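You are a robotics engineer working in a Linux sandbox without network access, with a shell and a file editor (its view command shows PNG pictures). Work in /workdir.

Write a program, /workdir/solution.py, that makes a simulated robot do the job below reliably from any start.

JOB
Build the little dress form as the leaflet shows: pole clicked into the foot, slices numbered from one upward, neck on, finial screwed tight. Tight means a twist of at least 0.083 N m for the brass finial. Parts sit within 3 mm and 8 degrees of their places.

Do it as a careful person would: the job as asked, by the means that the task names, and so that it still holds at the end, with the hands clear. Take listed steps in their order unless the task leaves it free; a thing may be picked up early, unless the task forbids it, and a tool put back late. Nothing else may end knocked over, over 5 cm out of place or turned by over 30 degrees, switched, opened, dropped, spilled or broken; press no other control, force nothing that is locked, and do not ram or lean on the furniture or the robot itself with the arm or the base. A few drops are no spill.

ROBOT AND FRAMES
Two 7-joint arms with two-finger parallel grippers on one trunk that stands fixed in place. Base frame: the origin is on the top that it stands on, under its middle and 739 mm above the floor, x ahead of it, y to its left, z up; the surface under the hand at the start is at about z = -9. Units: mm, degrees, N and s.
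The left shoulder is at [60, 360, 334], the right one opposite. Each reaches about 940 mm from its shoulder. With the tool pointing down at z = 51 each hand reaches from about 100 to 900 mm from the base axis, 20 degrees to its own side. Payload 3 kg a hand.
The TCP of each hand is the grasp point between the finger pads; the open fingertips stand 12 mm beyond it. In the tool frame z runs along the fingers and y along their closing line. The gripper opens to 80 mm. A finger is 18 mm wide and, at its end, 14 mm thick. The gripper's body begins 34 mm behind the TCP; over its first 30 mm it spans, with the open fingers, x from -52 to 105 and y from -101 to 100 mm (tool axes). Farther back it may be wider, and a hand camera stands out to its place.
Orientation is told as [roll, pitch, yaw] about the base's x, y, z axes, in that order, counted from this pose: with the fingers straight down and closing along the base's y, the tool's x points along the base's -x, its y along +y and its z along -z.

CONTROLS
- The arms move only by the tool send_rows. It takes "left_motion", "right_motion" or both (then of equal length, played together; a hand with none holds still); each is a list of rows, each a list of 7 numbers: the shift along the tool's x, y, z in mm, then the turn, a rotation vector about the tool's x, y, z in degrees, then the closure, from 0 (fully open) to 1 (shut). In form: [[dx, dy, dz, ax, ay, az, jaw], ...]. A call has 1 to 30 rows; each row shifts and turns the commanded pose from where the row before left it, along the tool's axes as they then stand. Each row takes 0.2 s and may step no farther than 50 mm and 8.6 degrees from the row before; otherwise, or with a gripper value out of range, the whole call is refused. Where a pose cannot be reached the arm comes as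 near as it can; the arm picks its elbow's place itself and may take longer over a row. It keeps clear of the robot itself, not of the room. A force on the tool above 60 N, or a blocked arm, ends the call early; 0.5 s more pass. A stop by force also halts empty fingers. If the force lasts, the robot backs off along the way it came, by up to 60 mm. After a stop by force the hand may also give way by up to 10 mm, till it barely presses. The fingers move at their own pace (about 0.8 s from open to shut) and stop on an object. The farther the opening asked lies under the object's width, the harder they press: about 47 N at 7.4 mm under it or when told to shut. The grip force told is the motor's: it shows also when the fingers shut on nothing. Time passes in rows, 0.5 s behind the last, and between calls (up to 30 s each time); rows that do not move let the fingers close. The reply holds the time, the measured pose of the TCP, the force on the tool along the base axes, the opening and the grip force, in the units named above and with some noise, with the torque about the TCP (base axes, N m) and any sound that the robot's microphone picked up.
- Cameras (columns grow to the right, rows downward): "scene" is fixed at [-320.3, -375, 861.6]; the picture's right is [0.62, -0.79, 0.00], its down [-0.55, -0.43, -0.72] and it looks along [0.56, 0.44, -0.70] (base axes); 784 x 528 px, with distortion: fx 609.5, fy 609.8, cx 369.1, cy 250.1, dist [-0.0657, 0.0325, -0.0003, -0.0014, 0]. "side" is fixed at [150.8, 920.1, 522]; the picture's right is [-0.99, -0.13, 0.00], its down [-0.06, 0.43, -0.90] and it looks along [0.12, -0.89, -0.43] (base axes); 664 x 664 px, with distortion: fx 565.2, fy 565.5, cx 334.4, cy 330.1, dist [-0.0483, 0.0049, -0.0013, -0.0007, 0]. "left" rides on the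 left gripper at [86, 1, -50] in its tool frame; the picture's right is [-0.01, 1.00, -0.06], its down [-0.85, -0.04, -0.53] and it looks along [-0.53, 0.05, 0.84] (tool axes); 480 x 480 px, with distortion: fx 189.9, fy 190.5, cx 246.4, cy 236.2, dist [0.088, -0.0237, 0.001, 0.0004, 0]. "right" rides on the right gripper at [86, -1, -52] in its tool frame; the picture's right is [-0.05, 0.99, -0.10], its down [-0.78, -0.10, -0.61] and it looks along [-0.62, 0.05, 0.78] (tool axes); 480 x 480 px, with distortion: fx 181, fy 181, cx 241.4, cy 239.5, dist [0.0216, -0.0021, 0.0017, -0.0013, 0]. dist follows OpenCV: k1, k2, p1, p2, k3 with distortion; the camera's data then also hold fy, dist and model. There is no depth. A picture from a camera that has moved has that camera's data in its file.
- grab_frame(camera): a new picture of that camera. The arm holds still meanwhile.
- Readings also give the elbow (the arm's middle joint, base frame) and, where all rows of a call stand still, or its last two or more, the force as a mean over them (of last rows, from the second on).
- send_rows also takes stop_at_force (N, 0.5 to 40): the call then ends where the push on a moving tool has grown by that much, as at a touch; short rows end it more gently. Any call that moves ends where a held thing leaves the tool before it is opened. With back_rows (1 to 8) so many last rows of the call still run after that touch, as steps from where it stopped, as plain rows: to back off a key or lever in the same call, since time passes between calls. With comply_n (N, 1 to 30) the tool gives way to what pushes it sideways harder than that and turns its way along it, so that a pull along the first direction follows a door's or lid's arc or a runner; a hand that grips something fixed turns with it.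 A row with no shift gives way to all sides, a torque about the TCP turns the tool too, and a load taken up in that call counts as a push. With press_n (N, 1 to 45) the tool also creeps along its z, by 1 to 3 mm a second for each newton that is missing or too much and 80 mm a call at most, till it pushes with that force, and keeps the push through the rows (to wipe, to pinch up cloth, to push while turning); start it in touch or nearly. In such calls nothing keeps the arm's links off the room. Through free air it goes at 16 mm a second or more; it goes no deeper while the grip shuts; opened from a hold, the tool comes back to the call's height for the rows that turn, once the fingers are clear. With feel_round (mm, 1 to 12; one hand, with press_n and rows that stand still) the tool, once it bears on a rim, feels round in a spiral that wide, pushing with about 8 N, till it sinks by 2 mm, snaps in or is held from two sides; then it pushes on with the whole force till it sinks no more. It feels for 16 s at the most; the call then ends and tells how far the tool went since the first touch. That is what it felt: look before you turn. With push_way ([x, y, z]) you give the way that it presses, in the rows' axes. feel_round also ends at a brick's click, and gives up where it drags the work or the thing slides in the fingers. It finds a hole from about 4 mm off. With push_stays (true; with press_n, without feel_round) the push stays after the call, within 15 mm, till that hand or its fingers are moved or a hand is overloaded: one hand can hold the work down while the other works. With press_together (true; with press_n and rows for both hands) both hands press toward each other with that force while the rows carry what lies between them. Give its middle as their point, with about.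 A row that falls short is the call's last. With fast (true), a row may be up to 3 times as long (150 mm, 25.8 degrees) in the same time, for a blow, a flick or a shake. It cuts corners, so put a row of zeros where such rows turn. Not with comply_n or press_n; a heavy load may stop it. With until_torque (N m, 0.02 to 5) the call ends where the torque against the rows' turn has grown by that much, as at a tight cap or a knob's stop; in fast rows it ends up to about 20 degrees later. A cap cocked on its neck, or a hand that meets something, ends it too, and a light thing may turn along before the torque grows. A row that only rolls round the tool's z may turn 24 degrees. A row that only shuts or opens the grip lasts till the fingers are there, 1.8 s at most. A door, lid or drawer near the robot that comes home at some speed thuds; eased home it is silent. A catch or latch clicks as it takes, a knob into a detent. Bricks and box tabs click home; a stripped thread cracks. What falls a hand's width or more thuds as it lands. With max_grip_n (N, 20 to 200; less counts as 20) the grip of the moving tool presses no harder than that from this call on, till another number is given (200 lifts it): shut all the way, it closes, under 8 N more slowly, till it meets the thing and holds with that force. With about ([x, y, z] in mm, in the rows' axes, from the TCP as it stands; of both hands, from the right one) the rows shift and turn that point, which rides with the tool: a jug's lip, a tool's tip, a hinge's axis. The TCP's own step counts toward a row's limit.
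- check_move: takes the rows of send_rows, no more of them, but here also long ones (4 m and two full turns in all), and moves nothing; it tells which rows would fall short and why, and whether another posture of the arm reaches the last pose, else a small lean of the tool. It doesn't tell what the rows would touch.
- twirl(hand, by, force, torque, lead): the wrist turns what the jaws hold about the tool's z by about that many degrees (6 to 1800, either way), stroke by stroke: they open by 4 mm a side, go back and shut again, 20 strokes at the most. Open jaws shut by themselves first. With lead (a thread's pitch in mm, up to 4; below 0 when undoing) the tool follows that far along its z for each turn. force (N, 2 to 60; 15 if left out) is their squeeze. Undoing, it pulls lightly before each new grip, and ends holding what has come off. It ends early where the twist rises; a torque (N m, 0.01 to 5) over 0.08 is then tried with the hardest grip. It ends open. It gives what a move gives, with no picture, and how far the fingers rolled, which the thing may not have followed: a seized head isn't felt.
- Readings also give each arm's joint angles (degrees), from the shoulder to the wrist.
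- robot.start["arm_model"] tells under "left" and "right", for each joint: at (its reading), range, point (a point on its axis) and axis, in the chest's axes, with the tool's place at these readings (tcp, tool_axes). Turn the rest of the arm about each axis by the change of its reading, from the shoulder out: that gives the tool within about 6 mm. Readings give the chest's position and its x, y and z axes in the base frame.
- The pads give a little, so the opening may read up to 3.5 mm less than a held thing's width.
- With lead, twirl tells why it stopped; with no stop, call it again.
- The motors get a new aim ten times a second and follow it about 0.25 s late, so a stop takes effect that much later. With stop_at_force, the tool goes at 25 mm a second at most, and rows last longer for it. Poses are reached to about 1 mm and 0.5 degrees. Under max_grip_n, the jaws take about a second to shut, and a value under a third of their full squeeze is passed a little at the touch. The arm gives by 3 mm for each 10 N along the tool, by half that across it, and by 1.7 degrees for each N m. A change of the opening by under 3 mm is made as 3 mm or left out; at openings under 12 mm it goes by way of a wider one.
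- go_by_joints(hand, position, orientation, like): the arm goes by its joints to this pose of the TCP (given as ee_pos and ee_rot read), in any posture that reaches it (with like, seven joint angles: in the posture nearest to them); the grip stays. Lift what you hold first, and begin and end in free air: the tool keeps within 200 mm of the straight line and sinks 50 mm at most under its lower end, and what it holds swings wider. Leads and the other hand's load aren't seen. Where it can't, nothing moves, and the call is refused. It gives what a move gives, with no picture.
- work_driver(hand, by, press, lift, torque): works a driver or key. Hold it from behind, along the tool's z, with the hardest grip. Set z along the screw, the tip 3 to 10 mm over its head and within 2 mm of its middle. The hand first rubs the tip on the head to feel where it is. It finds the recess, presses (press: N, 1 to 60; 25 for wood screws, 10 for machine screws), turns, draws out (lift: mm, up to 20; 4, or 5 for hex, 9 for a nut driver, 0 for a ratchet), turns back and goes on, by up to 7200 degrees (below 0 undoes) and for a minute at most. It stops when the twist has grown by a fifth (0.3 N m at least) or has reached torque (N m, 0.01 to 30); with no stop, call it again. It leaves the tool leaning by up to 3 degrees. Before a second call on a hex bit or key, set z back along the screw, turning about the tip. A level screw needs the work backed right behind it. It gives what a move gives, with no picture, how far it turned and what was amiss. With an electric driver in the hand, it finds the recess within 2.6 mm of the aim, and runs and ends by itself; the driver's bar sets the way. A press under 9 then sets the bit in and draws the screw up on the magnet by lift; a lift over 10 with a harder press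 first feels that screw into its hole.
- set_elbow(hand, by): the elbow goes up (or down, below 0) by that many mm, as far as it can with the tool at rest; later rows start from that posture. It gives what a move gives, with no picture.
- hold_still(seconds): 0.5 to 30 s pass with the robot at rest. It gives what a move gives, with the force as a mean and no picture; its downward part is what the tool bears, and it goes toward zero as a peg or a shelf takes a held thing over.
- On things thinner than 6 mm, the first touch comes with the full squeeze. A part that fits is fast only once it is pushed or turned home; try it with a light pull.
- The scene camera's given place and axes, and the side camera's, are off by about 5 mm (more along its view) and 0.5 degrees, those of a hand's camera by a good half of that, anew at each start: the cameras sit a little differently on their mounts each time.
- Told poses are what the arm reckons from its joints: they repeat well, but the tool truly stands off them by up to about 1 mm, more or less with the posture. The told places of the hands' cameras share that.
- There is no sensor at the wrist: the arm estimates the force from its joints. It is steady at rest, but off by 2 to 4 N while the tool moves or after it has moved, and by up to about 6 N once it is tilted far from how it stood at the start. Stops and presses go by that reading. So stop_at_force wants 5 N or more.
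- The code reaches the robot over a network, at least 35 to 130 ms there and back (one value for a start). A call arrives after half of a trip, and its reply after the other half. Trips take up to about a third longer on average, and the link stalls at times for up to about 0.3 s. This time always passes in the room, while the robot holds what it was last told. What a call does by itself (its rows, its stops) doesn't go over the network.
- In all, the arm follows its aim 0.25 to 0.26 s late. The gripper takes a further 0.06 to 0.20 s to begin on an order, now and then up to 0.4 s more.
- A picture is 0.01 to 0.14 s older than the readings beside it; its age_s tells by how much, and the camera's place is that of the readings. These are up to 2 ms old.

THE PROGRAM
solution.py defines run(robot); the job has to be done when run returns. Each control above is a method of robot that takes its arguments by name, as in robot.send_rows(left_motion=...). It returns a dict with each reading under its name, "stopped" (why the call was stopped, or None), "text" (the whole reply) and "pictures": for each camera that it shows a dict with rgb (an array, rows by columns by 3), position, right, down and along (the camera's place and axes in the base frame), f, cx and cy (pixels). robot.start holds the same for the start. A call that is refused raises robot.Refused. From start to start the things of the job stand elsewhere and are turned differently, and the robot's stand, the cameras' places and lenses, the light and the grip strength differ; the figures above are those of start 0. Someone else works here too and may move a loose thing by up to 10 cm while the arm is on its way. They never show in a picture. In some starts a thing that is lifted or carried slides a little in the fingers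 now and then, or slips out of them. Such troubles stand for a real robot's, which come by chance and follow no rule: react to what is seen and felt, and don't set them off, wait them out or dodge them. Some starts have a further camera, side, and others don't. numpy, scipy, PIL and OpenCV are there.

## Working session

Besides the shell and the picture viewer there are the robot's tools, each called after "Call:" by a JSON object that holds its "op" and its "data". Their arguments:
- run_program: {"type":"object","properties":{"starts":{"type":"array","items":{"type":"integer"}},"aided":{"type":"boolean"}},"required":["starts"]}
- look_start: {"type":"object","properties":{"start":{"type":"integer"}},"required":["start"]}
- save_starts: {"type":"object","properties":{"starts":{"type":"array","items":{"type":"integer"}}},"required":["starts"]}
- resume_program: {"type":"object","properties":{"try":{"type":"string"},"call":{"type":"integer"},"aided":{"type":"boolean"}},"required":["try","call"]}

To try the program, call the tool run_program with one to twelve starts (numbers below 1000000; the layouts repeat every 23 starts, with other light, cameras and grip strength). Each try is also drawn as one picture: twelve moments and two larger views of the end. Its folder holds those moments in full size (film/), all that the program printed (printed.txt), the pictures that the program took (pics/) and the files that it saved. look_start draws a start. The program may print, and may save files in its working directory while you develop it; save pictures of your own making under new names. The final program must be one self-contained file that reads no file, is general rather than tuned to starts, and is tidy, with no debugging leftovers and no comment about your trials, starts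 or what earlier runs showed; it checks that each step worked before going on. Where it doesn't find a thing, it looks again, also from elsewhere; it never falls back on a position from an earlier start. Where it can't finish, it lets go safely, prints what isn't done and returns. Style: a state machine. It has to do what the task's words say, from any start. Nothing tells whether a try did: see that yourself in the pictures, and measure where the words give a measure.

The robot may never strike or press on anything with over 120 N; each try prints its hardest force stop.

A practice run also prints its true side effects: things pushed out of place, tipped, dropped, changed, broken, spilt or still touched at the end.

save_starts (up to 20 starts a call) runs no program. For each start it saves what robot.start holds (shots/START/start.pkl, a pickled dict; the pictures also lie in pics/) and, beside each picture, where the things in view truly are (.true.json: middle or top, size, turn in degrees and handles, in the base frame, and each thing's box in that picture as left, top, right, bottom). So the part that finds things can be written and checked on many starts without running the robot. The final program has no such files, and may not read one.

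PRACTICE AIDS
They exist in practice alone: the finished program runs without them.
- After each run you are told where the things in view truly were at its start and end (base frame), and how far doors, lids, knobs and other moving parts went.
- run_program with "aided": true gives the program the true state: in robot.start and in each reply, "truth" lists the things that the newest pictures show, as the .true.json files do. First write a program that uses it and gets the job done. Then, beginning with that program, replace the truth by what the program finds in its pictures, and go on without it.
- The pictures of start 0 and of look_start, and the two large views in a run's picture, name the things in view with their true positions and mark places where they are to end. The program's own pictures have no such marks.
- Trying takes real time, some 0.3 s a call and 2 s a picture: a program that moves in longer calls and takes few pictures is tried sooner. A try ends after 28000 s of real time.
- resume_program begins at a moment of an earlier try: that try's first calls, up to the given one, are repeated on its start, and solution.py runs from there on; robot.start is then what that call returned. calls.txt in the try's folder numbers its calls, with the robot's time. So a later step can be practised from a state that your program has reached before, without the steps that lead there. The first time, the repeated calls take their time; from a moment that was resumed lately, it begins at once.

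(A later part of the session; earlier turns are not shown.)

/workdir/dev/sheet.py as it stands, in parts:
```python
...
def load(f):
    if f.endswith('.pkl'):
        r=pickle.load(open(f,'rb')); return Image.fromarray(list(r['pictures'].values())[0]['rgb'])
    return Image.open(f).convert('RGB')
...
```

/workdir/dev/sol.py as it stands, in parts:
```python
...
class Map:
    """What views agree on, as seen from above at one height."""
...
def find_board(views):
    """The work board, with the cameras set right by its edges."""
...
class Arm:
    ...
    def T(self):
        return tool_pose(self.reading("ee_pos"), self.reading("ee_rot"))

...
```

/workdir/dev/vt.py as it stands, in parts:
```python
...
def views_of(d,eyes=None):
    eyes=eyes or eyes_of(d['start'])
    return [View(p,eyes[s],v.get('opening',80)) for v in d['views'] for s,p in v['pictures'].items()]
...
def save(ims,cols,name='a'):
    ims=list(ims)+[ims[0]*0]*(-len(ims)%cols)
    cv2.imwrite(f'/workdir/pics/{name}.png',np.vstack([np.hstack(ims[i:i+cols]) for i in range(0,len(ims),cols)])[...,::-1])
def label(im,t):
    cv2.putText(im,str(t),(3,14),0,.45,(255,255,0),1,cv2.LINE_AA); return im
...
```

```bash
cd /workdir && cat src/40_kinematics.py src/50_room.py
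```

```text
# ---------------------------------------------------------------- arm model

DOWN = np.diag([-1.0, 1.0, -1.0, 1.0])


def tool_pose(position, angles=(0, 0, 0)):
    return pose(position, angles) @ DOWN


def balls(*groups):
    """Rows of x, y, z and radius from pairs of points and their radius."""
    return np.vstack([np.c_[np.atleast_2d(points), np.full(len(np.atleast_2d(points)), radius)]
                      for points, radius in groups])


def finger_balls(opening):
    half = opening / 2
    one = balls((corners([-7, 0, 7], [half + 2, half + 12], [10, 3, -4]), 2),
                (corners([-5, 5], [half + 10], [-12]), 7), (corners([0], [half + 15], [-25]), 12))
    return np.vstack([one, one * [1, -1, 1, 1]])


def palm_balls(camera):
    return balls((corners([-10, 10], np.linspace(-79, 79, 9), [-56, -82]), 22),
                 (corners([-9, 9], [-91, -70, 70, 91], [-44]), 10),
                 (corners([-36], [0], [-51, -75]), 17), (corners([0], [0], [-115, -140]), 47),
                 (corners([0], [-55, 55], [-125]), 35),
                 (row_of([36, 0, -76], camera, 4), 10), (camera + [5, 0, -6], 19))


HAND_ROUGH = balls((corners([0], [-60, 0, 60], [-70, -120]), 52), (corners([0], [-35, 35], [-15]), 32), ([80, 0, -60], 32))
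ROBOT_GAP = 10.0


class Chain:
    """The joints and links of one arm. Joint angles are in degrees, one posture to a row."""

    def __init__(self, model, chest):
        self.rest = np.array(model["at"], float)
        self.low, self.high = np.array(model["range"], float).T
        self.points = apply(chest, np.array(model["point"], float))
        axes = np.array(model["axis"], float) @ chest[:3, :3].T
        self.axes = axes / norm(axes, axis=1)[:, None]
        tool = pose(model["tcp"])
        tool[:3, :3] = Rotation.from_matrix(np.transpose(model["tool_axes"])).as_matrix()
        self.tool = chest @ tool
        self.shoulder = self.points[0]
        self.sense = np.sign(self.axes[0, 2])
        self.skin = self.link_balls()

    def link_balls(self):
        """Balls that cover each link at the rest posture, from the shoulder to the wrist."""
        shoulder, _, upper, elbow, wrist, _, _ = self.points
        up, across, along, hinge, ahead, inward, out = self.axes * self.sense
        neck = self.tool[:3, 3] - 207 * self.tool[:3, 2]
        return [
            balls((row_of(shoulder - 190 * up, shoulder - 90 * up, 3), 60),
                  (row_of(shoulder - 72 * across, shoulder + 72 * across, 5), 57)),
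            balls((row_of(shoulder + 70 * along, upper - 110 * along, 4), 60)),
            balls((upper - 65 * along, 58), (row_of(elbow - 55 * hinge, elbow + 55 * hinge, 3), 57)),
            balls((row_of(wrist - 330 * ahead, wrist - 280 * ahead, 2), 58)),
            balls((row_of(wrist - 230 * ahead, wrist - 185 * ahead + 15 * inward, 2), 56),
                  (row_of(wrist - 140 * ahead + 50 * inward, wrist - 45 * ahead + 85 * inward, 4), 42),
                  (row_of(wrist + 35 * inward, wrist + 75 * inward, 2), 56)),
            balls((row_of(wrist, neck, 3), 53), (neck - 35 * self.tool[:3, 2], 50))]

    def links(self, q):
        """How each link has moved from the rest posture."""
        T, out = np.eye(4), []
        for point, axis, turn in zip(self.points, self.axes, np.radians(q - self.rest).T):
            step = np.tile(np.eye(4), (len(q), 1, 1))
            step[:, :3, :3] = Rotation.from_rotvec(turn[:, None] * axis).as_matrix()
            step[:, :3, 3] = point - step[:, :3, :3] @ point
            T = T @ step
            out.append(T)
        return np.stack(out, 1)

    def forward(self, q):
        return self.links(q)[:, 6] @ self.tool

    def cover(self, q, hand):
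        """The balls of the links and the hand for each posture: their middles, radii and link numbers."""
        links = self.links(q)
        links[:, 6] = links[:, 6] @ self.tool
        groups = [*self.skin, hand]
        middles = [group[:, :3] @ links[:, k, :3, :3].transpose(0, 2, 1) + links[:, k, None, :3, 3]
                   for k, group in enumerate(groups)]
        numbers = np.concatenate([np.full(len(group), k) for k, group in enumerate(groups)])
        return np.concatenate(middles, 1), np.vstack(groups)[:, 3], numbers

    def solve(self, goals, swivel=0.0):
        """Elbow-up postures for tool poses, and how many degrees each keeps from the joints' limits."""
        goals = np.asarray(goals)
        out = goals[:, :2, 3] - self.shoulder[:2]
        bearing = np.degrees(np.arctan2(out[:, 1], out[:, 0]))
        yaw = np.degrees(np.arctan2(-goals[:, 0, 1], goals[:, 1, 1]))
        q = np.tile([0.0, 10, 0, 130, 0, 45, 0], (len(goals), 1))
        q[:, 0], q[:, 2], q[:, 6] = self.sense * bearing - swivel, swivel, self.sense * wrap(bearing - yaw)
        free = [0, 1, 3, 4, 5, 6]
        for _ in range(12):
            links = self.links(q)
            tool = links[:, 6] @ self.tool
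            turn = Rotation.from_matrix(goals[:, :3, :3] @ tool[:, :3, :3].transpose(0, 2, 1)).as_rotvec()
            miss = np.c_[goals[:, :3, 3] - tool[:, :3, 3], 300 * turn]
            axes = np.einsum("nkij,kj->nki", links[:, :, :3, :3], self.axes)
            points = np.einsum("nkij,kj->nki", links[:, :, :3, :3], self.points) + links[:, :, :3, 3]
            J = np.concatenate([np.cross(axes, tool[:, None, :3, 3] - points), 300 * axes], 2)[:, free]
            step = np.degrees(np.linalg.solve(J @ J.transpose(0, 2, 1) + 30 * np.eye(6), J @ miss[..., None]))[..., 0]
            q[:, free] += step / np.maximum(1, np.abs(step).max(1) / 25)[:, None]
        middle = (self.low[6] + self.high[6]) / 2
        q[:, 6] = middle + wrap(q[:, 6] - middle)
        spare = np.minimum(q - self.low, self.high - q).min(1)
        return q, np.where(norm(miss, axis=1) < 0.5, spare, -90)


# ---------------------------------------------------------------- the room and the ways through it

class Trouble(Exception):
    """A step did not go as it should."""


def block(name, xs, ys, zs, T=np.eye(4)):
    return Body(name, Shape([Solid(corners(xs, ys, zs))]), T)


class Room:
    """What is known of everything that the arms have to keep clear of."""

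    GIVE = 3.0  # surfaces count as this much lower, so that fingertips may come down close to them

    def __init__(self, shoulders):
        self.things = {}
        self.table, self.board, self.scale = 0.0, None, 1.0
        self.plates = [(shoulder + [-30, 0, -333], (132, 98)) for shoulder in shoulders]
        post = Shape([Solid(disc(55, -10, 16), disc(55, 50, 16)), Solid(corners([-70, 67], [-30, 30], [50, 101])),
                      Solid(disc(20, 100, 16), disc(20, 700, 16) - [150, 0, 0])])
        base = Shape([Solid(disc(74, -333, 16), disc(62, -190, 16), corners([-155, -40], [-95, 95], [-333]))])
        self.stand = [Body("stand", post, np.eye(4))] + [Body("stand", base, pose(shoulder)) for shoulder in shoulders] + [
            block("plate", [-a, a], [-b, b], [-20, -self.GIVE], pose(top)) for top, (a, b) in self.plates]
        self.around = [block("bench", [100, 800], [-700, 700], [-20, 195]),
                       Body("bench", Shape([Solid(corners([500, 800], [-700, 700], [195]),
                                                  corners([550, 800], [-700, 700], [275]))]), np.eye(4)),
                       block("wall", [-800, 800], [-900, -490], [-20, 1200]),
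                       block("shelf", [330, 900], [-900, 900], [790, 1200])]

    def furnish(self, board, scale):
        """Sets the table, the walls and the shelf by the work board. Its x points away from the robot."""
        self.board, self.scale, self.table = board, scale, board[2, 3] - BOARD[2] * scale
        depth, length = BOARD[:2] * scale
        self.around = [block("table", [-900, 900], [-1200, 1200], [-200, -BOARD[2] * scale - self.GIVE], board),
                       block("board", [-depth, depth], [-length, length], [-20, -self.GIVE], board),
                       block("wall", [-900, 900], [-1200, -635], [-20, 1200], board),
                       block("wall", [350, 900], [-1200, 1200], [-20, 1200], board),
                       block("shelf", [20, 900], [-1200, 1200], [795, 1200], board)]

    def others(self, name):
        return [body for other, body in self.things.items() if other != name]

    def floor(self, points, rim=3.0):
        """The height of the table, board or plate under each point, their rims taken so much farther out."""
        heights = np.full(points.shape[:-1], self.table)
        heights[(np.abs(apply(inv(self.board), points)[..., :2]) < BOARD[:2] * self.scale + rim).all(-1)] = self.board[2, 3]
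        for top, size in self.plates:
            heights[(np.abs(points - top)[..., :2] < np.add(size, rim)).all(-1)] = top[2]
        return heights

    def gaps(self, middles, radii, skip=()):
        """The least gap between each set of balls and the room."""
        bodies = self.stand + self.around + [body for name, body in self.things.items() if name not in skip]
        return np.min([body.gap(middles, radii).min(-1) for body in bodies], 0)


class Arm:
    """One arm: its readings, its moves, and the planning of them."""

    MARGIN = 16.0
    SWIVELS = (0, 20, -20, 40, -40, 60, -60)

    def __init__(self, side, link):
        self.side, self.link = side, link
        self.outward = 1 if side == "left" else -1
        start = link.readings
        chest = pose(start["chest position"])
        chest[:3, :3] = np.transpose(start["chest axes"])
        self.chain = Chain(start["arm_model"][side], chest)
        self.eye = Eye(start["pictures"][side], self.T)
        self.palm = palm_balls(self.eye.mount[:3, 3])
        self.aim, self.opening = self.T, 80.0
        self.held = None  # the body in the fingers, with its pose in the tool's frame
        self.room = self.other = None

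    def reading(self, name):
        return np.array(self.link.readings[f"{self.side}_{name}"], float)

    @property
    def T(self):
        return tool_pose(self.reading("ee_pos"), self.reading("ee_rot"))

    @property
    def q(self):
        return self.reading("joint angles")

    @property
    def width(self):
        return float(self.reading("width"))

    # planning

    def hand(self, opening=None):
        groups = [finger_balls(self.width if opening is None else opening), self.palm]
        if self.held:
            outline = self.held.shape.outline
            groups.append(balls((self.held.world(outline), 0)))
        return np.vstack(groups)

    def clearance(self, q, opening=None, skip=(), other_q=None):
        """The least gap between this arm and anything else, itself included, for each posture."""
        middles, radii, links = self.chain.cover(q, self.hand(opening))
        moving = links >= 2
        gaps = self.room.gaps(middles[:, moving], (radii + 8 * (links < 6))[moving], skip)
        other_q = self.other.q if other_q is None else other_q
        theirs, sizes, _ = self.other.chain.cover(other_q[None], HAND_ROUGH)
        apart = cdist(middles.reshape(-1, 3), theirs[0]).reshape(len(q), len(radii), -1) - radii[:, None] - sizes
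        far, near = links >= 5, links <= 1
        own = norm(middles[:, far, None] - middles[:, None, near], axis=-1) - radii[far, None] - radii[near]
        return np.min([gaps, apart.min((1, 2)) - ROBOT_GAP, own.min((1, 2)) - ROBOT_GAP], 0)

    def postures(self, paths, **options):
        """For each path of tool poses: the best posture at each pose, its least clearance, and the cost of the swivel."""
        paths = np.asarray(paths)
        best = np.zeros((*paths.shape[:2], 7)), np.full(len(paths), -99.0), np.zeros(len(paths))
        merit = np.full(len(paths), -99.0)
        for swivel in self.SWIVELS:
            cost = abs(swivel) / 8
            todo = np.flatnonzero(merit < self.MARGIN + 4 - cost)
            if not len(todo):
                break
            q, spare = self.chain.solve(paths[todo].reshape(-1, 4, 4), swivel)
            q, spare = q.reshape(len(todo), -1, 7), spare.reshape(len(todo), -1).min(1)
            good = (spare > 1.5) & (np.abs(np.diff(q, axis=1)) < 100).all((1, 2))
            if good.any():
                todo, q, spare = todo[good], q[good], spare[good]
                gaps = self.clearance(q.reshape(-1, 7), **options).reshape(len(todo), -1).min(1)
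                worth = np.minimum(gaps, self.MARGIN + 4) - cost - np.maximum(8 - spare, 0)
                better = worth > merit[todo]
                merit[todo[better]] = worth[better]
                for store, values in zip(best, (q, gaps, np.full(len(todo), cost))):
                    store[todo[better]] = values[better]
        return best

    def stations(self, ends, breadth):
        """Clear postures over and around two end postures; a greater breadth gives more, and more varied ones."""
        chance, poses = np.random.default_rng(breadth), []
        for T in self.chain.forward(ends):
            inward, yaw = np.array([340 - T[0, 3], -T[1, 3], 0]), yaw_of(T @ DOWN)
            for rise, share in product((0, 50, 110, 180, 260), (0, 0.3, 0.65)):
                if rise or share:
                    poses.append(moved(T if rise < 100 else tool_pose(T[:3, 3], (0, 0, yaw)), share * inward + [0, 0, rise]))
            for _ in range(40 * breadth):
                shift = chance.normal(0, 60, 3) + chance.random() * inward + [0, 0, chance.uniform(0, 260)]
                poses.append(tool_pose(T[:3, 3] + shift, (0, 0, yaw + chance.normal(0, 40))))
                poses.append(moved(T, chance.normal(0, 35, 3) + [0, 0, 30]))
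        q, gaps, _ = self.postures(np.array([T for T in poses if T[2, 3] < 480])[:, None])
        return q[gaps > self.MARGIN, 0]

    def route(self, goal, barred, breadth=0):
        """Postures that lead from here to a goal posture with straight joint moves between them."""
        ends = np.array([self.q, goal])
        nodes = np.vstack([ends, self.stations(ends, breadth)])
        slack = np.minimum(self.clearance(nodes) - 3, self.MARGIN)
        costs = 25 + norm((nodes[:, None] - nodes) * [1, 1, 0.5, 1, 0.3, 0.3, 0.3], axis=-1)
        for a, b in barred:
            costs[np.ix_(np.abs(nodes - a).max(1) < 6, np.abs(nodes - b).max(1) < 6)] = np.inf
        checked = set()
        while len(checked) < 400:
            lengths, before = dijkstra(costs, indices=0, return_predecessors=True)
            if np.isinf(lengths[1]):
                break
            path = [1]
            while path[0]:
                path.insert(0, before[path[0]])
            hops = set(zip(path, path[1:])) - checked
            if not hops:
                return nodes[path[1:]]
            for a, b in hops:
                share = np.linspace(0, 1, int(costs[a, b] / 2.5))
                least = np.minimum(slack[a] + 25 * share, slack[b] + 25 * (1 - share)).clip(max=self.MARGIN - 3)
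                if (self.clearance(nodes[a] + share[:, None] * (nodes[b] - nodes[a])) < least).any():
                    costs[a, b] = np.inf
                checked.add((a, b))
        if breadth < 2:
            return self.route(goal, barred, breadth + 1)
        raise Trouble(f"no clear way for the {self.side} arm")

    # moving

    def travel(self, T, q=None):
        """Goes through free air to a tool pose."""
        if q is None:
            q, gaps, _ = self.postures([[T]])
            if gaps[0] < 3:
                raise Trouble(f"no room for the {self.side} arm")
            q = q[0, 0]
        barred = []
        while len(barred) < 8:
            way = self.route(q, barred)
            for node, goal in zip(way, [*self.chain.forward(way)[:-1], T]):
                angles = Rotation.from_matrix((goal @ DOWN)[:3, :3]).as_euler("xyz", degrees=True)
                try:
                    reply = self.link.call("go_by_joints", hand=self.side, position=goal[:3, 3].tolist(),
                                           orientation=angles.tolist(), like=node.tolist())
                except self.link.robot.Refused:
                    barred.append((self.q, node))
                    break
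                self.aim = self.T if reply["stopped"] else goal
                if reply["stopped"]:
                    raise Trouble(f"the {self.side} arm was stopped on its way")
            else:
                return
        raise Trouble(f"the {self.side} arm was refused its way")

    def rows(self, rows, **options):
        """Sends rows of shift and turn at the present opening, and tells whether they were stopped."""
        jaw = 1 - self.opening / 80
        for first in range(0, len(rows), 30):
            motion = [[*map(float, row), jaw] for row in rows[first:first + 30]]
            reply = self.link.call("send_rows", **{f"{self.side}_motion": motion}, **options)
            if reply["stopped"]:
                self.aim = self.T
                return True
            for row in motion:
                self.aim = self.aim @ nudge(np.r_[row[:3], np.radians(row[3:6])])
        return False

    def slide(self, T, step=20.0, **options):
        """Goes straight to a tool pose, and tells whether it was stopped on the way."""
        shift, turn = np.split(between(self.aim, T), 2)
        count = int(max(norm(shift) / step, np.degrees(norm(turn)) / 6)) + 1
        turned = Rotation.from_rotvec(np.arange(count)[:, None] * turn / count)
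        return self.rows(np.c_[turned.inv().apply(shift / count), np.tile(np.degrees(turn) / count, (count, 1))], **options)

    def set_jaws(self, opening):
        self.opening = float(np.clip(opening, 0, 80))
        self.rows(np.zeros((3, 6)))

    def look(self):
        return View(self.link.robot.grab_frame(camera=self.side)["pictures"][self.side], self.eye, self.width)


class Link:
    """The robot, with its newest readings."""

    def __init__(self, robot):
        self.robot, self.readings = robot, dict(robot.start)

    def call(self, control, **arguments):
        reply = getattr(self.robot, control)(**arguments)
        self.readings.update(reply)
        return reply
```

```bash
cd /workdir && cat py dev/build.sh dev/vt.py dev/aid.py dev/closeups.py dev/sheet.py tr.py; ls -la runs/014_start35 runs/011_start24 runs/006_start0 shots/0 shots/0/pics; du -sh runs shots; free -g
```

```text
#!/bin/sh
# dev helper: build, then run python code from stdin with the dev tools loaded
cd /workdir; rm -f pics/a.png; dev/build.sh
{ echo "import sys; sys.path.insert(0,'/workdir/dev')"; echo "from vt import *"; echo "np.set_printoptions(precision=2,suppress=True,linewidth=170)"; cat; } > /tmp/t_$$.py
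OMP_NUM_THREADS=1 OPENBLAS_NUM_THREADS=1 python3 /tmp/t_$$.py "$@"
#!/bin/sh
cd /workdir; cat src/*.py > dev/sol.py
import sys; sys.path.insert(0,'/workdir/dev')
from sol import *
import sol, pickle, time
from data import load, key, surveys
def eyes_of(st): return {s:Eye(st['pictures'][s],tool_pose(st[s+'_ee_pos'],st[s+'_ee_rot'])) for s in ('left','right')}
def views_of(d,eyes=None):
    eyes=eyes or eyes_of(d['start'])
    return [View(p,eyes[s],v.get('opening',80)) for v in d['views'] for s,p in v['pictures'].items()]
def true_bodies(T):
    sc=T['board']['size'][0]/656 if 'board' in T else T['pole']['size'][2]/167.2
    B={}
    for k,t in T.items():
        if k not in SHAPES: continue
        z=t['foot_top_z'][0] if t['tilt']<1 else t['centre'][2]-SHAPES[k].height*sc/2
        B[k]=Body(k,SHAPES[k],pose([*t['centre'][:2],z],(0,0,t['yaw'])),sc)
    B['holder']=Body('holder',SHAPES['holder'],moved(B['pole'].T,(0,0,-4)),sc)
    return B
def draw(view,bodies,centre=None,half=60,size=300,others=(),dots=True):
    c=view.project(np.array(centre,float))[0] if centre is not None else np.array([240,240.])
    k=size/(2*half); M=np.array([[k,0,size/2-k*c[0]],[0,k,size/2-k*c[1]]])
    im=cv2.warpAffine(view.image.astype('u1'),M,(size,size),flags=cv2.INTER_CUBIC)
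    for b in bodies if dots else []:
        e=Edges(view,b,[*bodies,*others])
        if not len(e): continue
        pts,px,n,_=e.geometry(view,b); off,tr=e.match(view,px,n,2)
        for p,o,t in zip(px@M[:,:2].T+M[:,2],off,tr):
            cv2.circle(im,tuple((p*8).astype(int)),6,(0,255,0) if abs(o)<.8 and t>.3 else (255,0,0),-1,cv2.LINE_AA,3)
    return im
def near(view,b,size=300,**kw):
    c=b.world(np.array([0,0,b.shape.height/2])); r=norm(b.shape.points-[0,0,b.shape.height/2],axis=1).max()
    half=1.25*r*view.focal[0]/max(30,(c-view.place)@view.T[:3,2])
    return draw(view,[b],c,half,size,**kw)
def save(ims,cols,name='a'):
    ims=list(ims)+[ims[0]*0]*(-len(ims)%cols)
    cv2.imwrite(f'/workdir/pics/{name}.png',np.vstack([np.hstack(ims[i:i+cols]) for i in range(0,len(ims),cols)])[...,::-1])
def label(im,t):
    cv2.putText(im,str(t),(3,14),0,.45,(255,255,0),1,cv2.LINE_AA); return im
def close(run='014_start35'):
    d=pickle.load(open(f'/workdir/runs/{run}/close.pkl','rb')); V=views_of(d); B=true_bodies(d['T'])
    return d,V,B
def best_views(V,b,n=3):
    c=b.world(np.array([[0,0,b.shape.height*(.9 if b.name=='pole' else .5)]]))
    return sorted([v for v in V if v.shows(c)[0] and np.abs(v.project(c)[0]-240).max()<190],key=lambda v:norm(v.place-c))[:n]
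def stock(V,verbose=False):
    room=Room([np.array([60,360,334.]),np.array([60,-360,334.])])
    board=find_board(V); room.furnish(board.T,board.scale)
    foot=room.things['foot']=find_foot(V,room)
    T=board.T@pose(HOLDER_ON_BOARD*board.scale,(0,0,90))
    room.things['holder']=Body('holder',SHAPES['holder'],T,board.scale)
    room.things['pole']=Body('pole',SHAPES['pole'],moved(T,(0,0,4)),board.scale)
    room.things['leaflet']=find_leaflet(V,room)
    room.things.update(find_parts(V,room,[*SLICES,'neck','finial']))
    bs=[board]+[b for k,b in room.things.items() if k!='leaflet']
    q=fit(bs,V,[LOOSE if tilt_of(b.T)>.5 else LEVEL for b in bs],calibrate=True,reaches=(3,3,2,2,1.5))
    room.furnish(board.T,board.scale)
    return room,{b.name:x for b,x in zip(bs,q)}
def report(s,room,q,T):
    bad=[];E=[]
    for k in [*SLICES,'neck','finial','foot','pole','leaflet']:
        b=room.things.get(k); t=T[k]
        if b is None: bad.append(f'{k} MISSING'); continue
        c=b.world(np.array([96.5,0,0] if k=='leaflet' else [0,0,b.shape.height/2])); e=c-t['centre']; dy=wrap(yaw_of(b.T)-t['yaw']-90*(k=='leaflet'),180)*(k!='finial')
        if k=='leaflet': e[2]=0
        E.append(e[2])
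        if norm(e[:2])>(1.3 if k!='leaflet' else 5) or abs(e[2])>2.5 or abs(dy)>2.5 or abs(tilt_of(b.T)-t['tilt'])>2.5: bad.append(f"{k} {e.round(1)} yaw {dy:.1f} tilt {tilt_of(b.T):.0f}/{t['tilt']}")
    print(s,'dz %.1f'%np.median(E),'q',np.array([q.get(k,0) for k in [*SLICES,'neck','finial','foot','pole']]),bad)
# dev only: a room from the truth
def key_(n):
    for i,k in enumerate(['one','two','three','four','five','six','seven','eight']):
        if n==f'number {k} slice': return i+1
    return n.split()[-1]
def true_room(room,T):
    sc=T['board']['size'][0]/656 if 'board' in T else T['pole']['size'][2]/167.2
    for k,t in T.items():
        if k not in SHAPES: continue
        z=t['foot_top_z'][0] if t['tilt']<1 else t['centre'][2]-SHAPES[k].height*sc/2
        room.things[k]=Body(k,SHAPES[k],pose([*t['centre'][:2],z],(0,0,t['yaw'])),sc)
    p=room.things['pole'].T
    room.things['holder']=Body('holder',SHAPES['holder'],moved(p,(0,0,-4)),sc)
    if 'board' in T: board=pose([*T['board']['centre'][:2],T['foot']['foot_top_z'][0]],(0,0,T['board']['yaw']+90))
    else:
        board=pose([*p[:2,3],T['foot']['foot_top_z'][0]],(0,0,wrap(yaw_of(p)+90,180)))@pose((-89*sc,103*sc,0))
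    room.furnish(board,sc)
    t=T['leaflet']; L=pose([*t['centre'][:2],room.table],(0,0,t['yaw']+90))
    room.things['leaflet']=Body('leaflet',Shape([Solid(corners([-97,97],[-210,210],[0]),corners([80,97],[-210,210],[266]))]),L)
    if 't-shirt' in T: room.things['shirt']=Body('shirt',Shape([Solid(disc(115,0,16),disc(60,90,16))]),pose([*T['t-shirt']['centre'][:2],room.table]))
def make_arms(robot):
    link=Link(robot); L,R=Arm('left',link),Arm('right',link)
    room=Room([L.chain.shoulder,R.chain.shoulder]); L.room=R.room=room; L.other,R.other=R,L
    return link,room,L,R
def run(robot):
    import pickle,time
    link,room,L,R=make_arms(robot)
    T={key_(t['name']):t for t in robot.start['truth']}
    views=[]
    def shot(a):
        r=robot.grab_frame(camera=a.side); r['opening']=a.width; views.append(r)
        T.update({key_(t['name']):t for t in r['truth']})
    park=lambda a: a.travel(tool_pose((480,a.outward*350,450)))
    for a in (L,R): a.slide(moved(a.aim,(0,0,max(0,380-a.aim[2,3]))))
    for a in (L,R): park(a); shot(a)
    for a in (L,R):
        for x,y,yaw in ((360,150,-90),(340,120,-180),(400,300,60)):
            a.travel(tool_pose((x,a.outward*y,250),(0,0,a.outward*yaw))); shot(a)
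        park(a)
    true_room(room,T)
    rng=np.random.default_rng(0)
    for a in (L,R):
        for k,b in room.things.items():
            if k in('leaflet','shirt') or (b.T[1,3]*a.outward<0): continue
            c=b.world(np.array([0,0,b.shape.height*(0.92 if k=='pole' else .5)]))
            got=[]
            for rep,(elev,dist) in enumerate([(75,85),(60,90)]+[(35,110),(30,110)]*(k in('pole',7,4,5))):
                P=[];Y=[]
                for yaw in rng.permutation(24)*15:
                    for pitch in (0,-15,15,30):
                        Rm=tool_pose((0,0,0),(0,0,yaw))@pose(angles=(0,pitch,0))
                        way=Rm[:3,:3]@[-1,0,0]; way[2]=0; way/=norm(way); e=np.radians(elev); ray=way*np.cos(e)-[0,0,np.sin(e)]
                        loc=Rm[:3,:3].T@ray; ang=np.degrees(np.arctan2(-loc[0],loc[2]))
                        if not 10<ang<52 or any(abs(wrap(yaw-g))<50 for g in got[-2:]): continue
                        P.append(moved(Rm,c-dist*ray*(1.3 if k=='foot' else 1)-Rm[:3,:3]@a.eye.mount[:3,3])); Y.append(yaw)
                if not P or k=='holder': continue
                q,g,cost=a.postures(np.array(P)[:,None])
                for i in np.flatnonzero(g>14)[:3]:
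                    try:
                        t=time.time(); a.travel(P[i],q[i,0]); shot(a); got.append(int(Y[i])); break
                    except Trouble as e: print(k,e)
            print(a.side,k,got,link.readings['clock'],[l for l in link.readings['text'].split('\n') if 'leant' in l or 'hardest' in l])
        park(a)
    pickle.dump(dict(start=robot.start,views=views,T=T),open('close.pkl','wb'))
import sys,pickle,glob,os
from PIL import Image,ImageDraw
def load(f):
    if f.endswith('.pkl'):
        r=pickle.load(open(f,'rb')); return Image.fromarray(list(r['pictures'].values())[0]['rgb'])
    return Image.open(f).convert('RGB')
def sheet(files,out,cols=3,size=480,crop=None):
    rows=(len(files)+cols-1)//cols
    ims=[]
    for f in files:
        im=load(f)
        if crop: im=im.crop(crop)
        im=im.resize((size,int(size*im.height/im.width)),Image.LANCZOS)
        ImageDraw.Draw(im).text((3,3),os.path.basename(f),fill=(255,255,0)); ims.append(im)
    h=max(i.height for i in ims)
    W=Image.new('RGB',(cols*size,rows*h))
    for j,im in enumerate(ims): W.paste(im,((j%cols)*size,(j//cols)*h))
    W.save(out)
if __name__=='__main__':
    cols,size=int(sys.argv[1]),int(sys.argv[2]); crop=None; fs=sys.argv[3:]
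    if ',' in fs[0]: crop=tuple(map(int,fs[0].split(','))); fs=fs[1:]
    sheet(fs,'/workdir/pics/a.png',cols,size,crop)
import json,glob,sys,pickle
def truth(s):
    T={}
    for f in glob.glob(f'shots/{s}/pics/*.true.json'):
        for t in json.load(open(f))['things']:
            T[t['name']]=t
    return T
if __name__=='__main__':
  for s in range(23):
    T=truth(s)
    st=pickle.load(open(f'shots/{s}/start.pkl','rb'))
    print('==',s,list(st['pictures']),st['left_ee_pos'],st['right_ee_pos'],st['pictures']['scene']['position'],st['pictures'].get('side',{}).get('position'))
    for n in sorted(T):
        t=T[n]
        print('   ',n.ljust(20),t.get('centre'),t.get('size'),t.get('yaw'),t.get('tilt'),t.get('foot_top_z'))
runs/006_start0:
total 13704
drwxr-xr-x  2 agent agent    4096 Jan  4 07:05 .
drwxr-xr-x 28 agent agent    4096 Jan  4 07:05 ..
-rw-r--r--  1 agent agent    1427 Jan  1  1970 calls.txt
-rw-r--r--  1 agent agent 1472451 Jan  1  1970 film.png
-rw-r--r--  1 agent agent  694147 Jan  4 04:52 five0.pkl
-rw-r--r--  1 agent agent  694147 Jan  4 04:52 five1.pkl
-rw-r--r--  1 agent agent  694147 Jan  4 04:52 five2.pkl
-rw-r--r--  1 agent agent  694147 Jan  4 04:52 five3.pkl
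-rw-r--r--  1 agent agent  694147 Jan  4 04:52 five4.pkl
-rw-r--r--  1 agent agent  694147 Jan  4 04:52 five5.pkl
-rw-r--r--  1 agent agent    6481 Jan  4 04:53 printed.txt
-rw-r--r--  1 agent agent  694147 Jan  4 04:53 six0.pkl
-rw-r--r--  1 agent agent  694147 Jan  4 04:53 six1.pkl
-rw-r--r--  1 agent agent  694147 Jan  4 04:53 six2.pkl
-rw-r--r--  1 agent agent  694147 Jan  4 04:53 six3.pkl
-rw-r--r--  1 agent agent  694147 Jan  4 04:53 six4.pkl
-rw-r--r--  1 agent agent  694147 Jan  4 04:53 six5.pkl
-rw-r--r--  1 agent agent    3370 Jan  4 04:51 solution.py
-rw-r--r--  1 agent agent  694147 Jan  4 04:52 two0.pkl
-rw-r--r--  1 agent agent  694147 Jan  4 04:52 two1.pkl
-rw-r--r--  1 agent agent  694147 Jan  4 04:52 two2.pkl
-rw-r--r--  1 agent agent  694147 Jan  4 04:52 two3.pkl
-rw-r--r--  1 agent agent  694147 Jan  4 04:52 two4.pkl
-rw-r--r--  1 agent agent  694147 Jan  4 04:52 two5.pkl

runs/011_start24:
total 13108
drwxr-xr-x  2 agent agent     4096 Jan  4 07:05 .
drwxr-xr-x 28 agent agent     4096 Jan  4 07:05 ..
-rw-r--r--  1 agent agent      597 Jan  1  1970 calls.txt
-rw-r--r--  1 agent agent  1114639 Jan  1  1970 film.png
-rw-r--r--  1 agent agent        0 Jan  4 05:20 printed.txt
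-rw-r--r--  1 agent agent     1310 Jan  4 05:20 solution.py
-rw-r--r--  1 agent agent 12287880 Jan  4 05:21 survey.pkl

runs/014_start35:
total 1464
drwxr-xr-x  2 agent agent    4096 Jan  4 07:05 .
drwxr-xr-x 28 agent agent    4096 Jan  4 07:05 ..
-rw-r--r--  1 agent agent    4320 Jan  1  1970 calls.txt
-rw-r--r--  1 agent agent 1437110 Jan  1  1970 film.png
-rw-r--r--  1 agent agent    1456 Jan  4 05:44 printed.txt
-rw-r--r--  1 agent agent   39202 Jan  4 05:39 solution.py

shots/0:
total 3872
drwxr-xr-x  3 agent agent    4096 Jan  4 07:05 .
drwxr-xr-x 25 agent agent    4096 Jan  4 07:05 ..
drwxr-xr-x  2 agent agent    4096 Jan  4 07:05 pics
-rw-r--r--  1 agent agent 3952371 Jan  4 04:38 start.pkl

shots/0/pics:
total 1752
drwxr-xr-x 2 agent agent   4096 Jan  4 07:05 .
drwxr-xr-x 3 agent agent   4096 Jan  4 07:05 ..
-rw-r--r-- 1 agent agent    270 Jan  1  1970 000_left.json
-rw-r--r-- 1 agent agent 292611 Jan  1  1970 000_left.png
-rw-r--r-- 1 agent agent   2527 Jan  1  1970 000_left.true.json
-rw-r--r-- 1 agent agent    272 Jan  1  1970 000_right.json
-rw-r--r-- 1 agent agent 296256 Jan  1  1970 000_right.png
-rw-r--r-- 1 agent agent   2552 Jan  1  1970 000_right.true.json
-rw-r--r-- 1 agent agent    276 Jan  1  1970 000_scene.json
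-rw-r--r-- 1 agent agent 555593 Jan  1  1970 000_scene.png
-rw-r--r-- 1 agent agent   2738 Jan  1  1970 000_scene.true.json
-rw-r--r-- 1 agent agent    276 Jan  1  1970 000_side.json
-rw-r--r-- 1 agent agent 601205 Jan  1  1970 000_side.png
-rw-r--r-- 1 agent agent   2765 Jan  1  1970 000_side.true.json
261M	runs
127M	shots
               total        used        free      shared  buff/cache   available
Mem:               3           0           3           0           0           3
Swap:              0           0           0
```

View /workdir/start0/pics/000_scene.png

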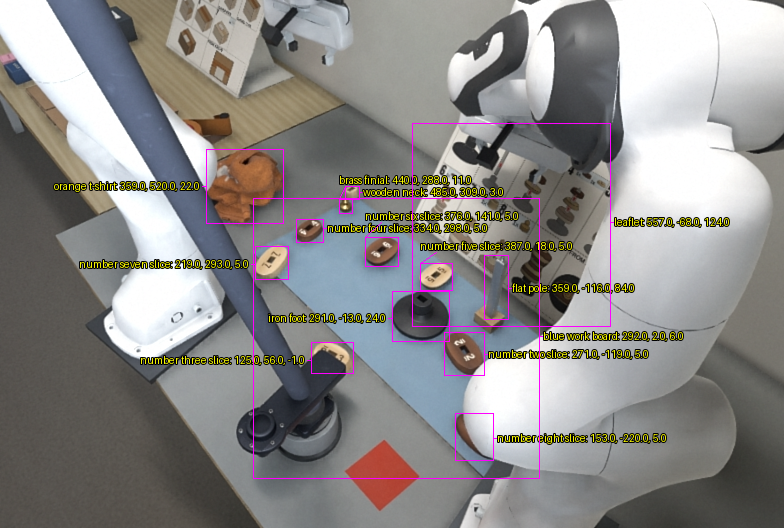

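```bash
cd /workdir && cat dev/data.py dev/survey_collect.py dev/v0.py; ls -la runs/015_start30 pics; cat runs/009_start0/solution.py | tail -40
```

```text
import pickle,glob,numpy as np
NAMES=['one','two','three','four','five','six','seven','eight']
def surveys():
    out={}
    for f in sorted(glob.glob('/workdir/runs/01[01]_*/survey.pkl')):
        out[int(f.split('start')[1].split('/')[0])]=f
    return out
def load(s):
    d=pickle.load(open(surveys()[s],'rb'))
    T={}
    for v in d['views']+[d['start']]:
        for t in v['truth']: T[key(t['name'])]=t
    d['T']=T
    return d
def key(n):
    for i,k in enumerate(NAMES):
        if n==f'number {k} slice': return i+1
    return n.split()[-1]
import numpy as np, pickle, time
from scipy.spatial.transform import Rotation as Rot
R0=np.diag([-1.,1,-1])
def rpy(r,p,y): return Rot.from_euler('xyz',[r,p,y],degrees=True).as_matrix()@R0
def run(robot):
    log=[];views=[]
    cur={s:np.array([*robot.start[s+'_ee_pos'],robot.start[s+'_ee_rot'][2]]) for s in ('left','right')}
    def go(s,t):
        t=np.array(t,float); d=t-cur[s]
        n=max(1,int(np.ceil(max(np.linalg.norm(d[:3])/45,abs(d[3])/8.5))))
        rows=[[*map(float,rpy(0,0,cur[s][3]+d[3]*i/n).T@d[:3]/n),0,0,float(-d[3]/n),0] for i in range(n)]
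        for i in range(0,n,30):
            L=robot.send_rows(**{s+'_motion':rows[i:i+30]})
        cur[s]=t
        log.append((s,t,L[s+'_ee_pos'],L[s+'_ee_rot'],L[s+'_joint angles'],L['stopped']))
        if L['stopped'] or np.linalg.norm(np.array(L[s+'_ee_pos'])-t[:3])>3: print('SHORT',log[-1])
    for s,k in (('left',1),('right',-1)):
        go(s,[*cur[s][:2],380,0]); go(s,[380,k*400,400,0])
    for s,k in (('right',-1),('left',1)):
        for x,y,yaw in [(345,330,90),(340,130,70),(300,80,0),(340,150,-90),(320,150,-180),(340,400,-90)]:
            go(s,[x,k*y,235,k*yaw]); views.append(robot.grab_frame(camera=s))
        go(s,[380,k*400,400,0])
    pickle.dump(dict(start=robot.start,log=log,views=views),open('survey.pkl','wb'))
import sys; sys.path.insert(0,'dev')
from data import *
import cv2
def proj(c,X):
    Y=(X-c['position'])@np.array([c['right'],c['down'],c['along']]).T
    z=np.maximum(Y[...,2],1); x=Y[...,0]/z; y=Y[...,1]/z; r=x*x+y*y; k1,k2,p1,p2,k3=c['dist']
    g=1+r*(k1+r*(k2+r*k3))
    return np.stack([c['f']*(x*g+2*p1*x*y+p2*(r+2*x*x))+c['cx'],c['fy']*(y*g+p1*(r+2*y*y)+2*p2*x*y)+c['cy']],-1),(Y[...,2]>1)&(r<3.6)
rows=[]
for s in (0,6,24,35,41,43):
    d=load(s); row=[]
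    for k in list(range(1,9))+['neck','finial']:
        t=d['T'][k]; c0=np.array(t['centre'])+[0,0,t['size'][2]/2*(k!='finial')]; a=np.radians(t['yaw'])
        sc=d['T']['pole']['size'][2]/170
        u,v=np.meshgrid(np.arange(-50,50,.625)*sc,np.arange(35,-35,-.625)*sc)
        X=c0+u[...,None]*[np.cos(a),np.sin(a),0]+v[...,None]*[-np.sin(a),np.cos(a),0]
        best=None
        for V in d['views']:
            c=list(V['pictures'].values())[0]; p,ok=proj(c,X)
            if not ok.all() or p.min()<0 or p.max()>479 or p[...,1].max()>290: continue
            ar=cv2.contourArea(p[[0,0,-1,-1],[0,-1,-1,0]].astype('f4'))
            if best is None or ar>best[0]: best=(ar,cv2.remap(c['rgb'],p.astype('f4'),None,cv2.INTER_CUBIC))
        row.append(best[1] if best else np.zeros((112,160,3),'u1'))
    rows.append(np.hstack(row))
cv2.imwrite('pics/a.png',np.vstack(rows)[...,::-1])
pics:
total 13964
drwxr-xr-x 2 agent agent    4096 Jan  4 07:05 .
drwxr-xr-x 8 agent agent    4096 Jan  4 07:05 ..
-rw-r--r-- 1 agent agent 1826671 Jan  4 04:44 b.png
-rw-r--r-- 1 agent agent  213117 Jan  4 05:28 lay.png
-rw-r--r-- 1 agent agent 3217707 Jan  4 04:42 sc0.png
-rw-r--r-- 1 agent agent 3428878 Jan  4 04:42 sc1.png
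-rw-r--r-- 1 agent agent 2988366 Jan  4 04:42 sc2.png
-rw-r--r-- 1 agent agent 2605044 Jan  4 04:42 sc3.png

runs/015_start30:
total 31652
drwxr-xr-x  2 agent agent     4096 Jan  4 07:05 .
drwxr-xr-x 28 agent agent     4096 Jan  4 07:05 ..
-rw-r--r--  1 agent agent     2570 Jan  1  1970 calls.txt
-rw-r--r--  1 agent agent 31020760 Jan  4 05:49 close.pkl
-rw-r--r--  1 agent agent  1328407 Jan  1  1970 film.png
-rw-r--r--  1 agent agent      423 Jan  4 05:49 printed.txt
-rw-r--r--  1 agent agent    40192 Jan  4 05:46 solution.py
    def go(s,p,R=None,jaw=None,step=40,**kw):
        p=np.array(p,float); R=s.R if R is None else R
        if jaw is not None: s.jaw=jaw
        rows=s.rows(p,R,s.jaw,step)
        for i in range(0,len(rows),30):
            s.last=s.r.send_rows(**{s.side+'_motion':rows[i:i+30]},**kw)
        s.p,s.R=p,R
        L=s.last
        print('go',s.side,p.round(1),'->',L[s.side+'_ee_pos'],L[s.side+'_ee_rot'],'F',L[s.side+'_wrist_force'],'w',L[s.side+'_width'],'t',L['clock'],L['stopped'],list(L.get('pictures',{})))
        if L['stopped']: s.sync()
        return L
    def shot(s,name=None,cam=None):
        r=s.r.grab_frame(camera=cam or s.side)
        if name: pickle.dump(r,open(name+'.pkl','wb'))
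        return r
def extra(L):
    return [l for l in L['text'].split('\n') if not any(l.startswith(k) for k in ('left_','right_','chest','clock','left joints','right joints','truth'))]
def raw(A,rows,**kw):
    A.last=L=A.r.send_rows(**{A.side+'_motion':rows},**kw)
    print('raw',kw,'->',L[A.side+'_ee_pos'],L[A.side+'_ee_rot'],'F',L[A.side+'_wrist_force'],'T',L[A.side+'_wrist_torque'],'w',L[A.side+'_width'],L[A.side+'_finger_force'],'t',L['clock'],L['stopped'],extra(L))
    return L
def fine(A,p,R=None,n=2):
    p=np.array(p,float); R=A.R if R is None else R
    A.go(p,R)
    for i in range(n):
        q,Q=A.meas()
        A.go(A.p+p-q,R@Q.T@A.R)
def tru(L,name):
    return [t for t in L['truth'] if name in t['name']]
def run(robot):
    B=Arm(robot,'left')
    def st(tag):
        L=B.last
        r=B.shot(); f=tru(r,'finial')[0]; o=tru(r,'foot')[0]; p=tru(r,'pole')[0]
        print(tag,'hand',L['left_ee_pos'],L['left_ee_rot'][2],'F',L['left_wrist_force'],'T',L['left_wrist_torque'][2],'fin',f['centre'][2],f['yaw'],'foot',o['centre'][:2],o['yaw'],p['yaw'],[l for l in L['text'].split('\n') if l.startswith(('heard','stopped'))])
    def rows(r,**kw): B.last=robot.send_rows(left_motion=r,**kw)
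    for i in range(4):
        rows([[0,0,0,0,0,2,1]]*4+[[0,0,0,0,0,0,1]]*4); st('free')
    for pn in (10,10,20,20,30,30,40,40):
        rows([[0,0,0,0,0,0,1]]*4+[[0,0,0,0,0,2,1]]*4+[[0,0,0,0,0,0,1]]*4,press_n=pn); st(pn)
```

View /workdir/pics/lay.png

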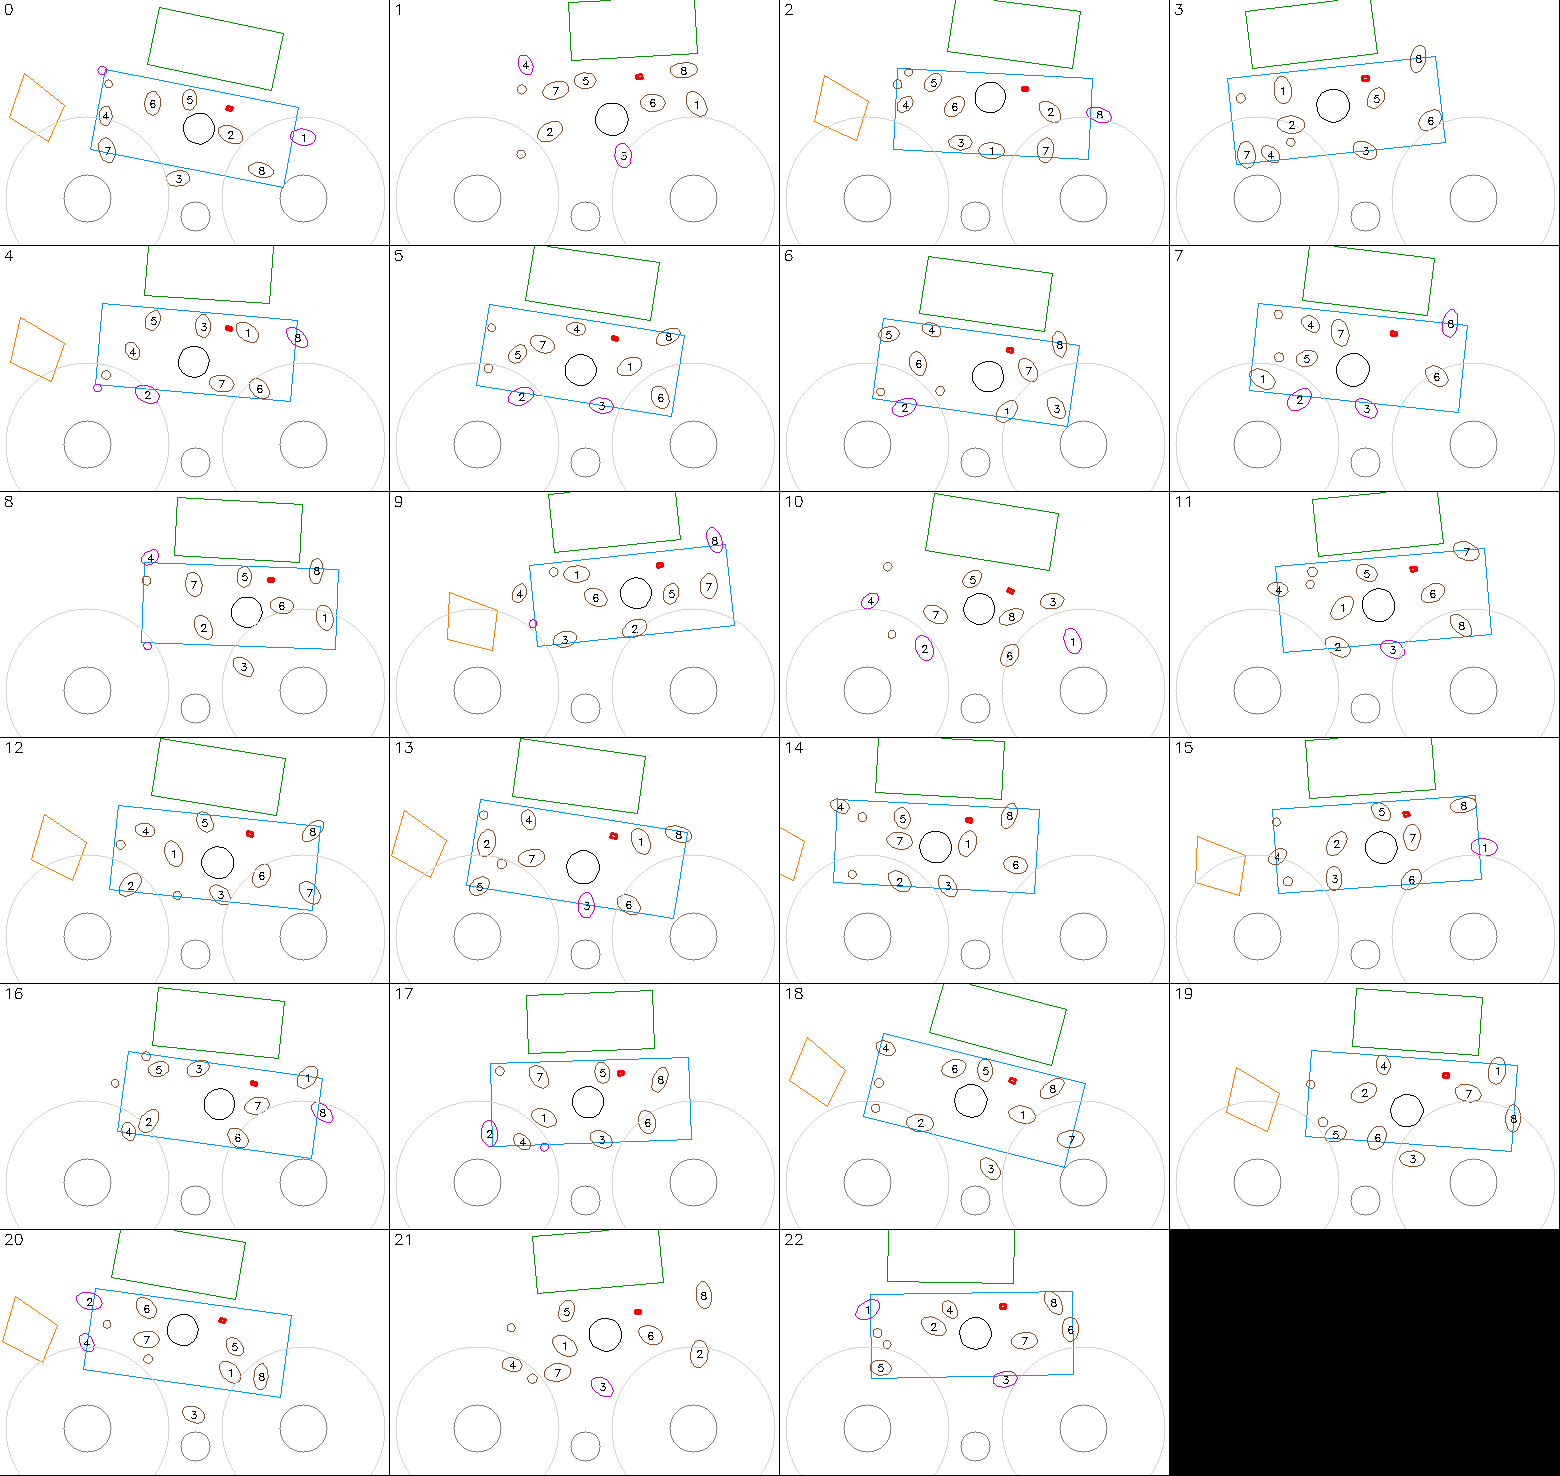

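```bash
cd /workdir && ./py <<'E'
ims=[]
for s in (3,40,24,37,0,43):
    d=load(s); V=views_of(d); t=time.time(); b=find_board(V); t1=time.time()
    m=Map(V,b.T[2,3]+10); print(s,t1-t,time.time()-t1)
    im=(np.dstack([m.warm,m.dark*.6,m.blue*.6])*255).astype('u1')
    ims.append(label(np.ascontiguousarray(im.transpose(1,0,2)[::-1,::-1]),s))
save(ims,2)
E
```

```text
3 1.1504912376403809 0.1704556941986084
40 1.0566558837890625 0.17706823348999023
24 1.0417423248291016 0.16463947296142578
37 1.0876085758209229 0.1957988739013672
0 1.0332367420196533 0.16753506660461426
43 1.02461576461792 0.16534638404846191
```

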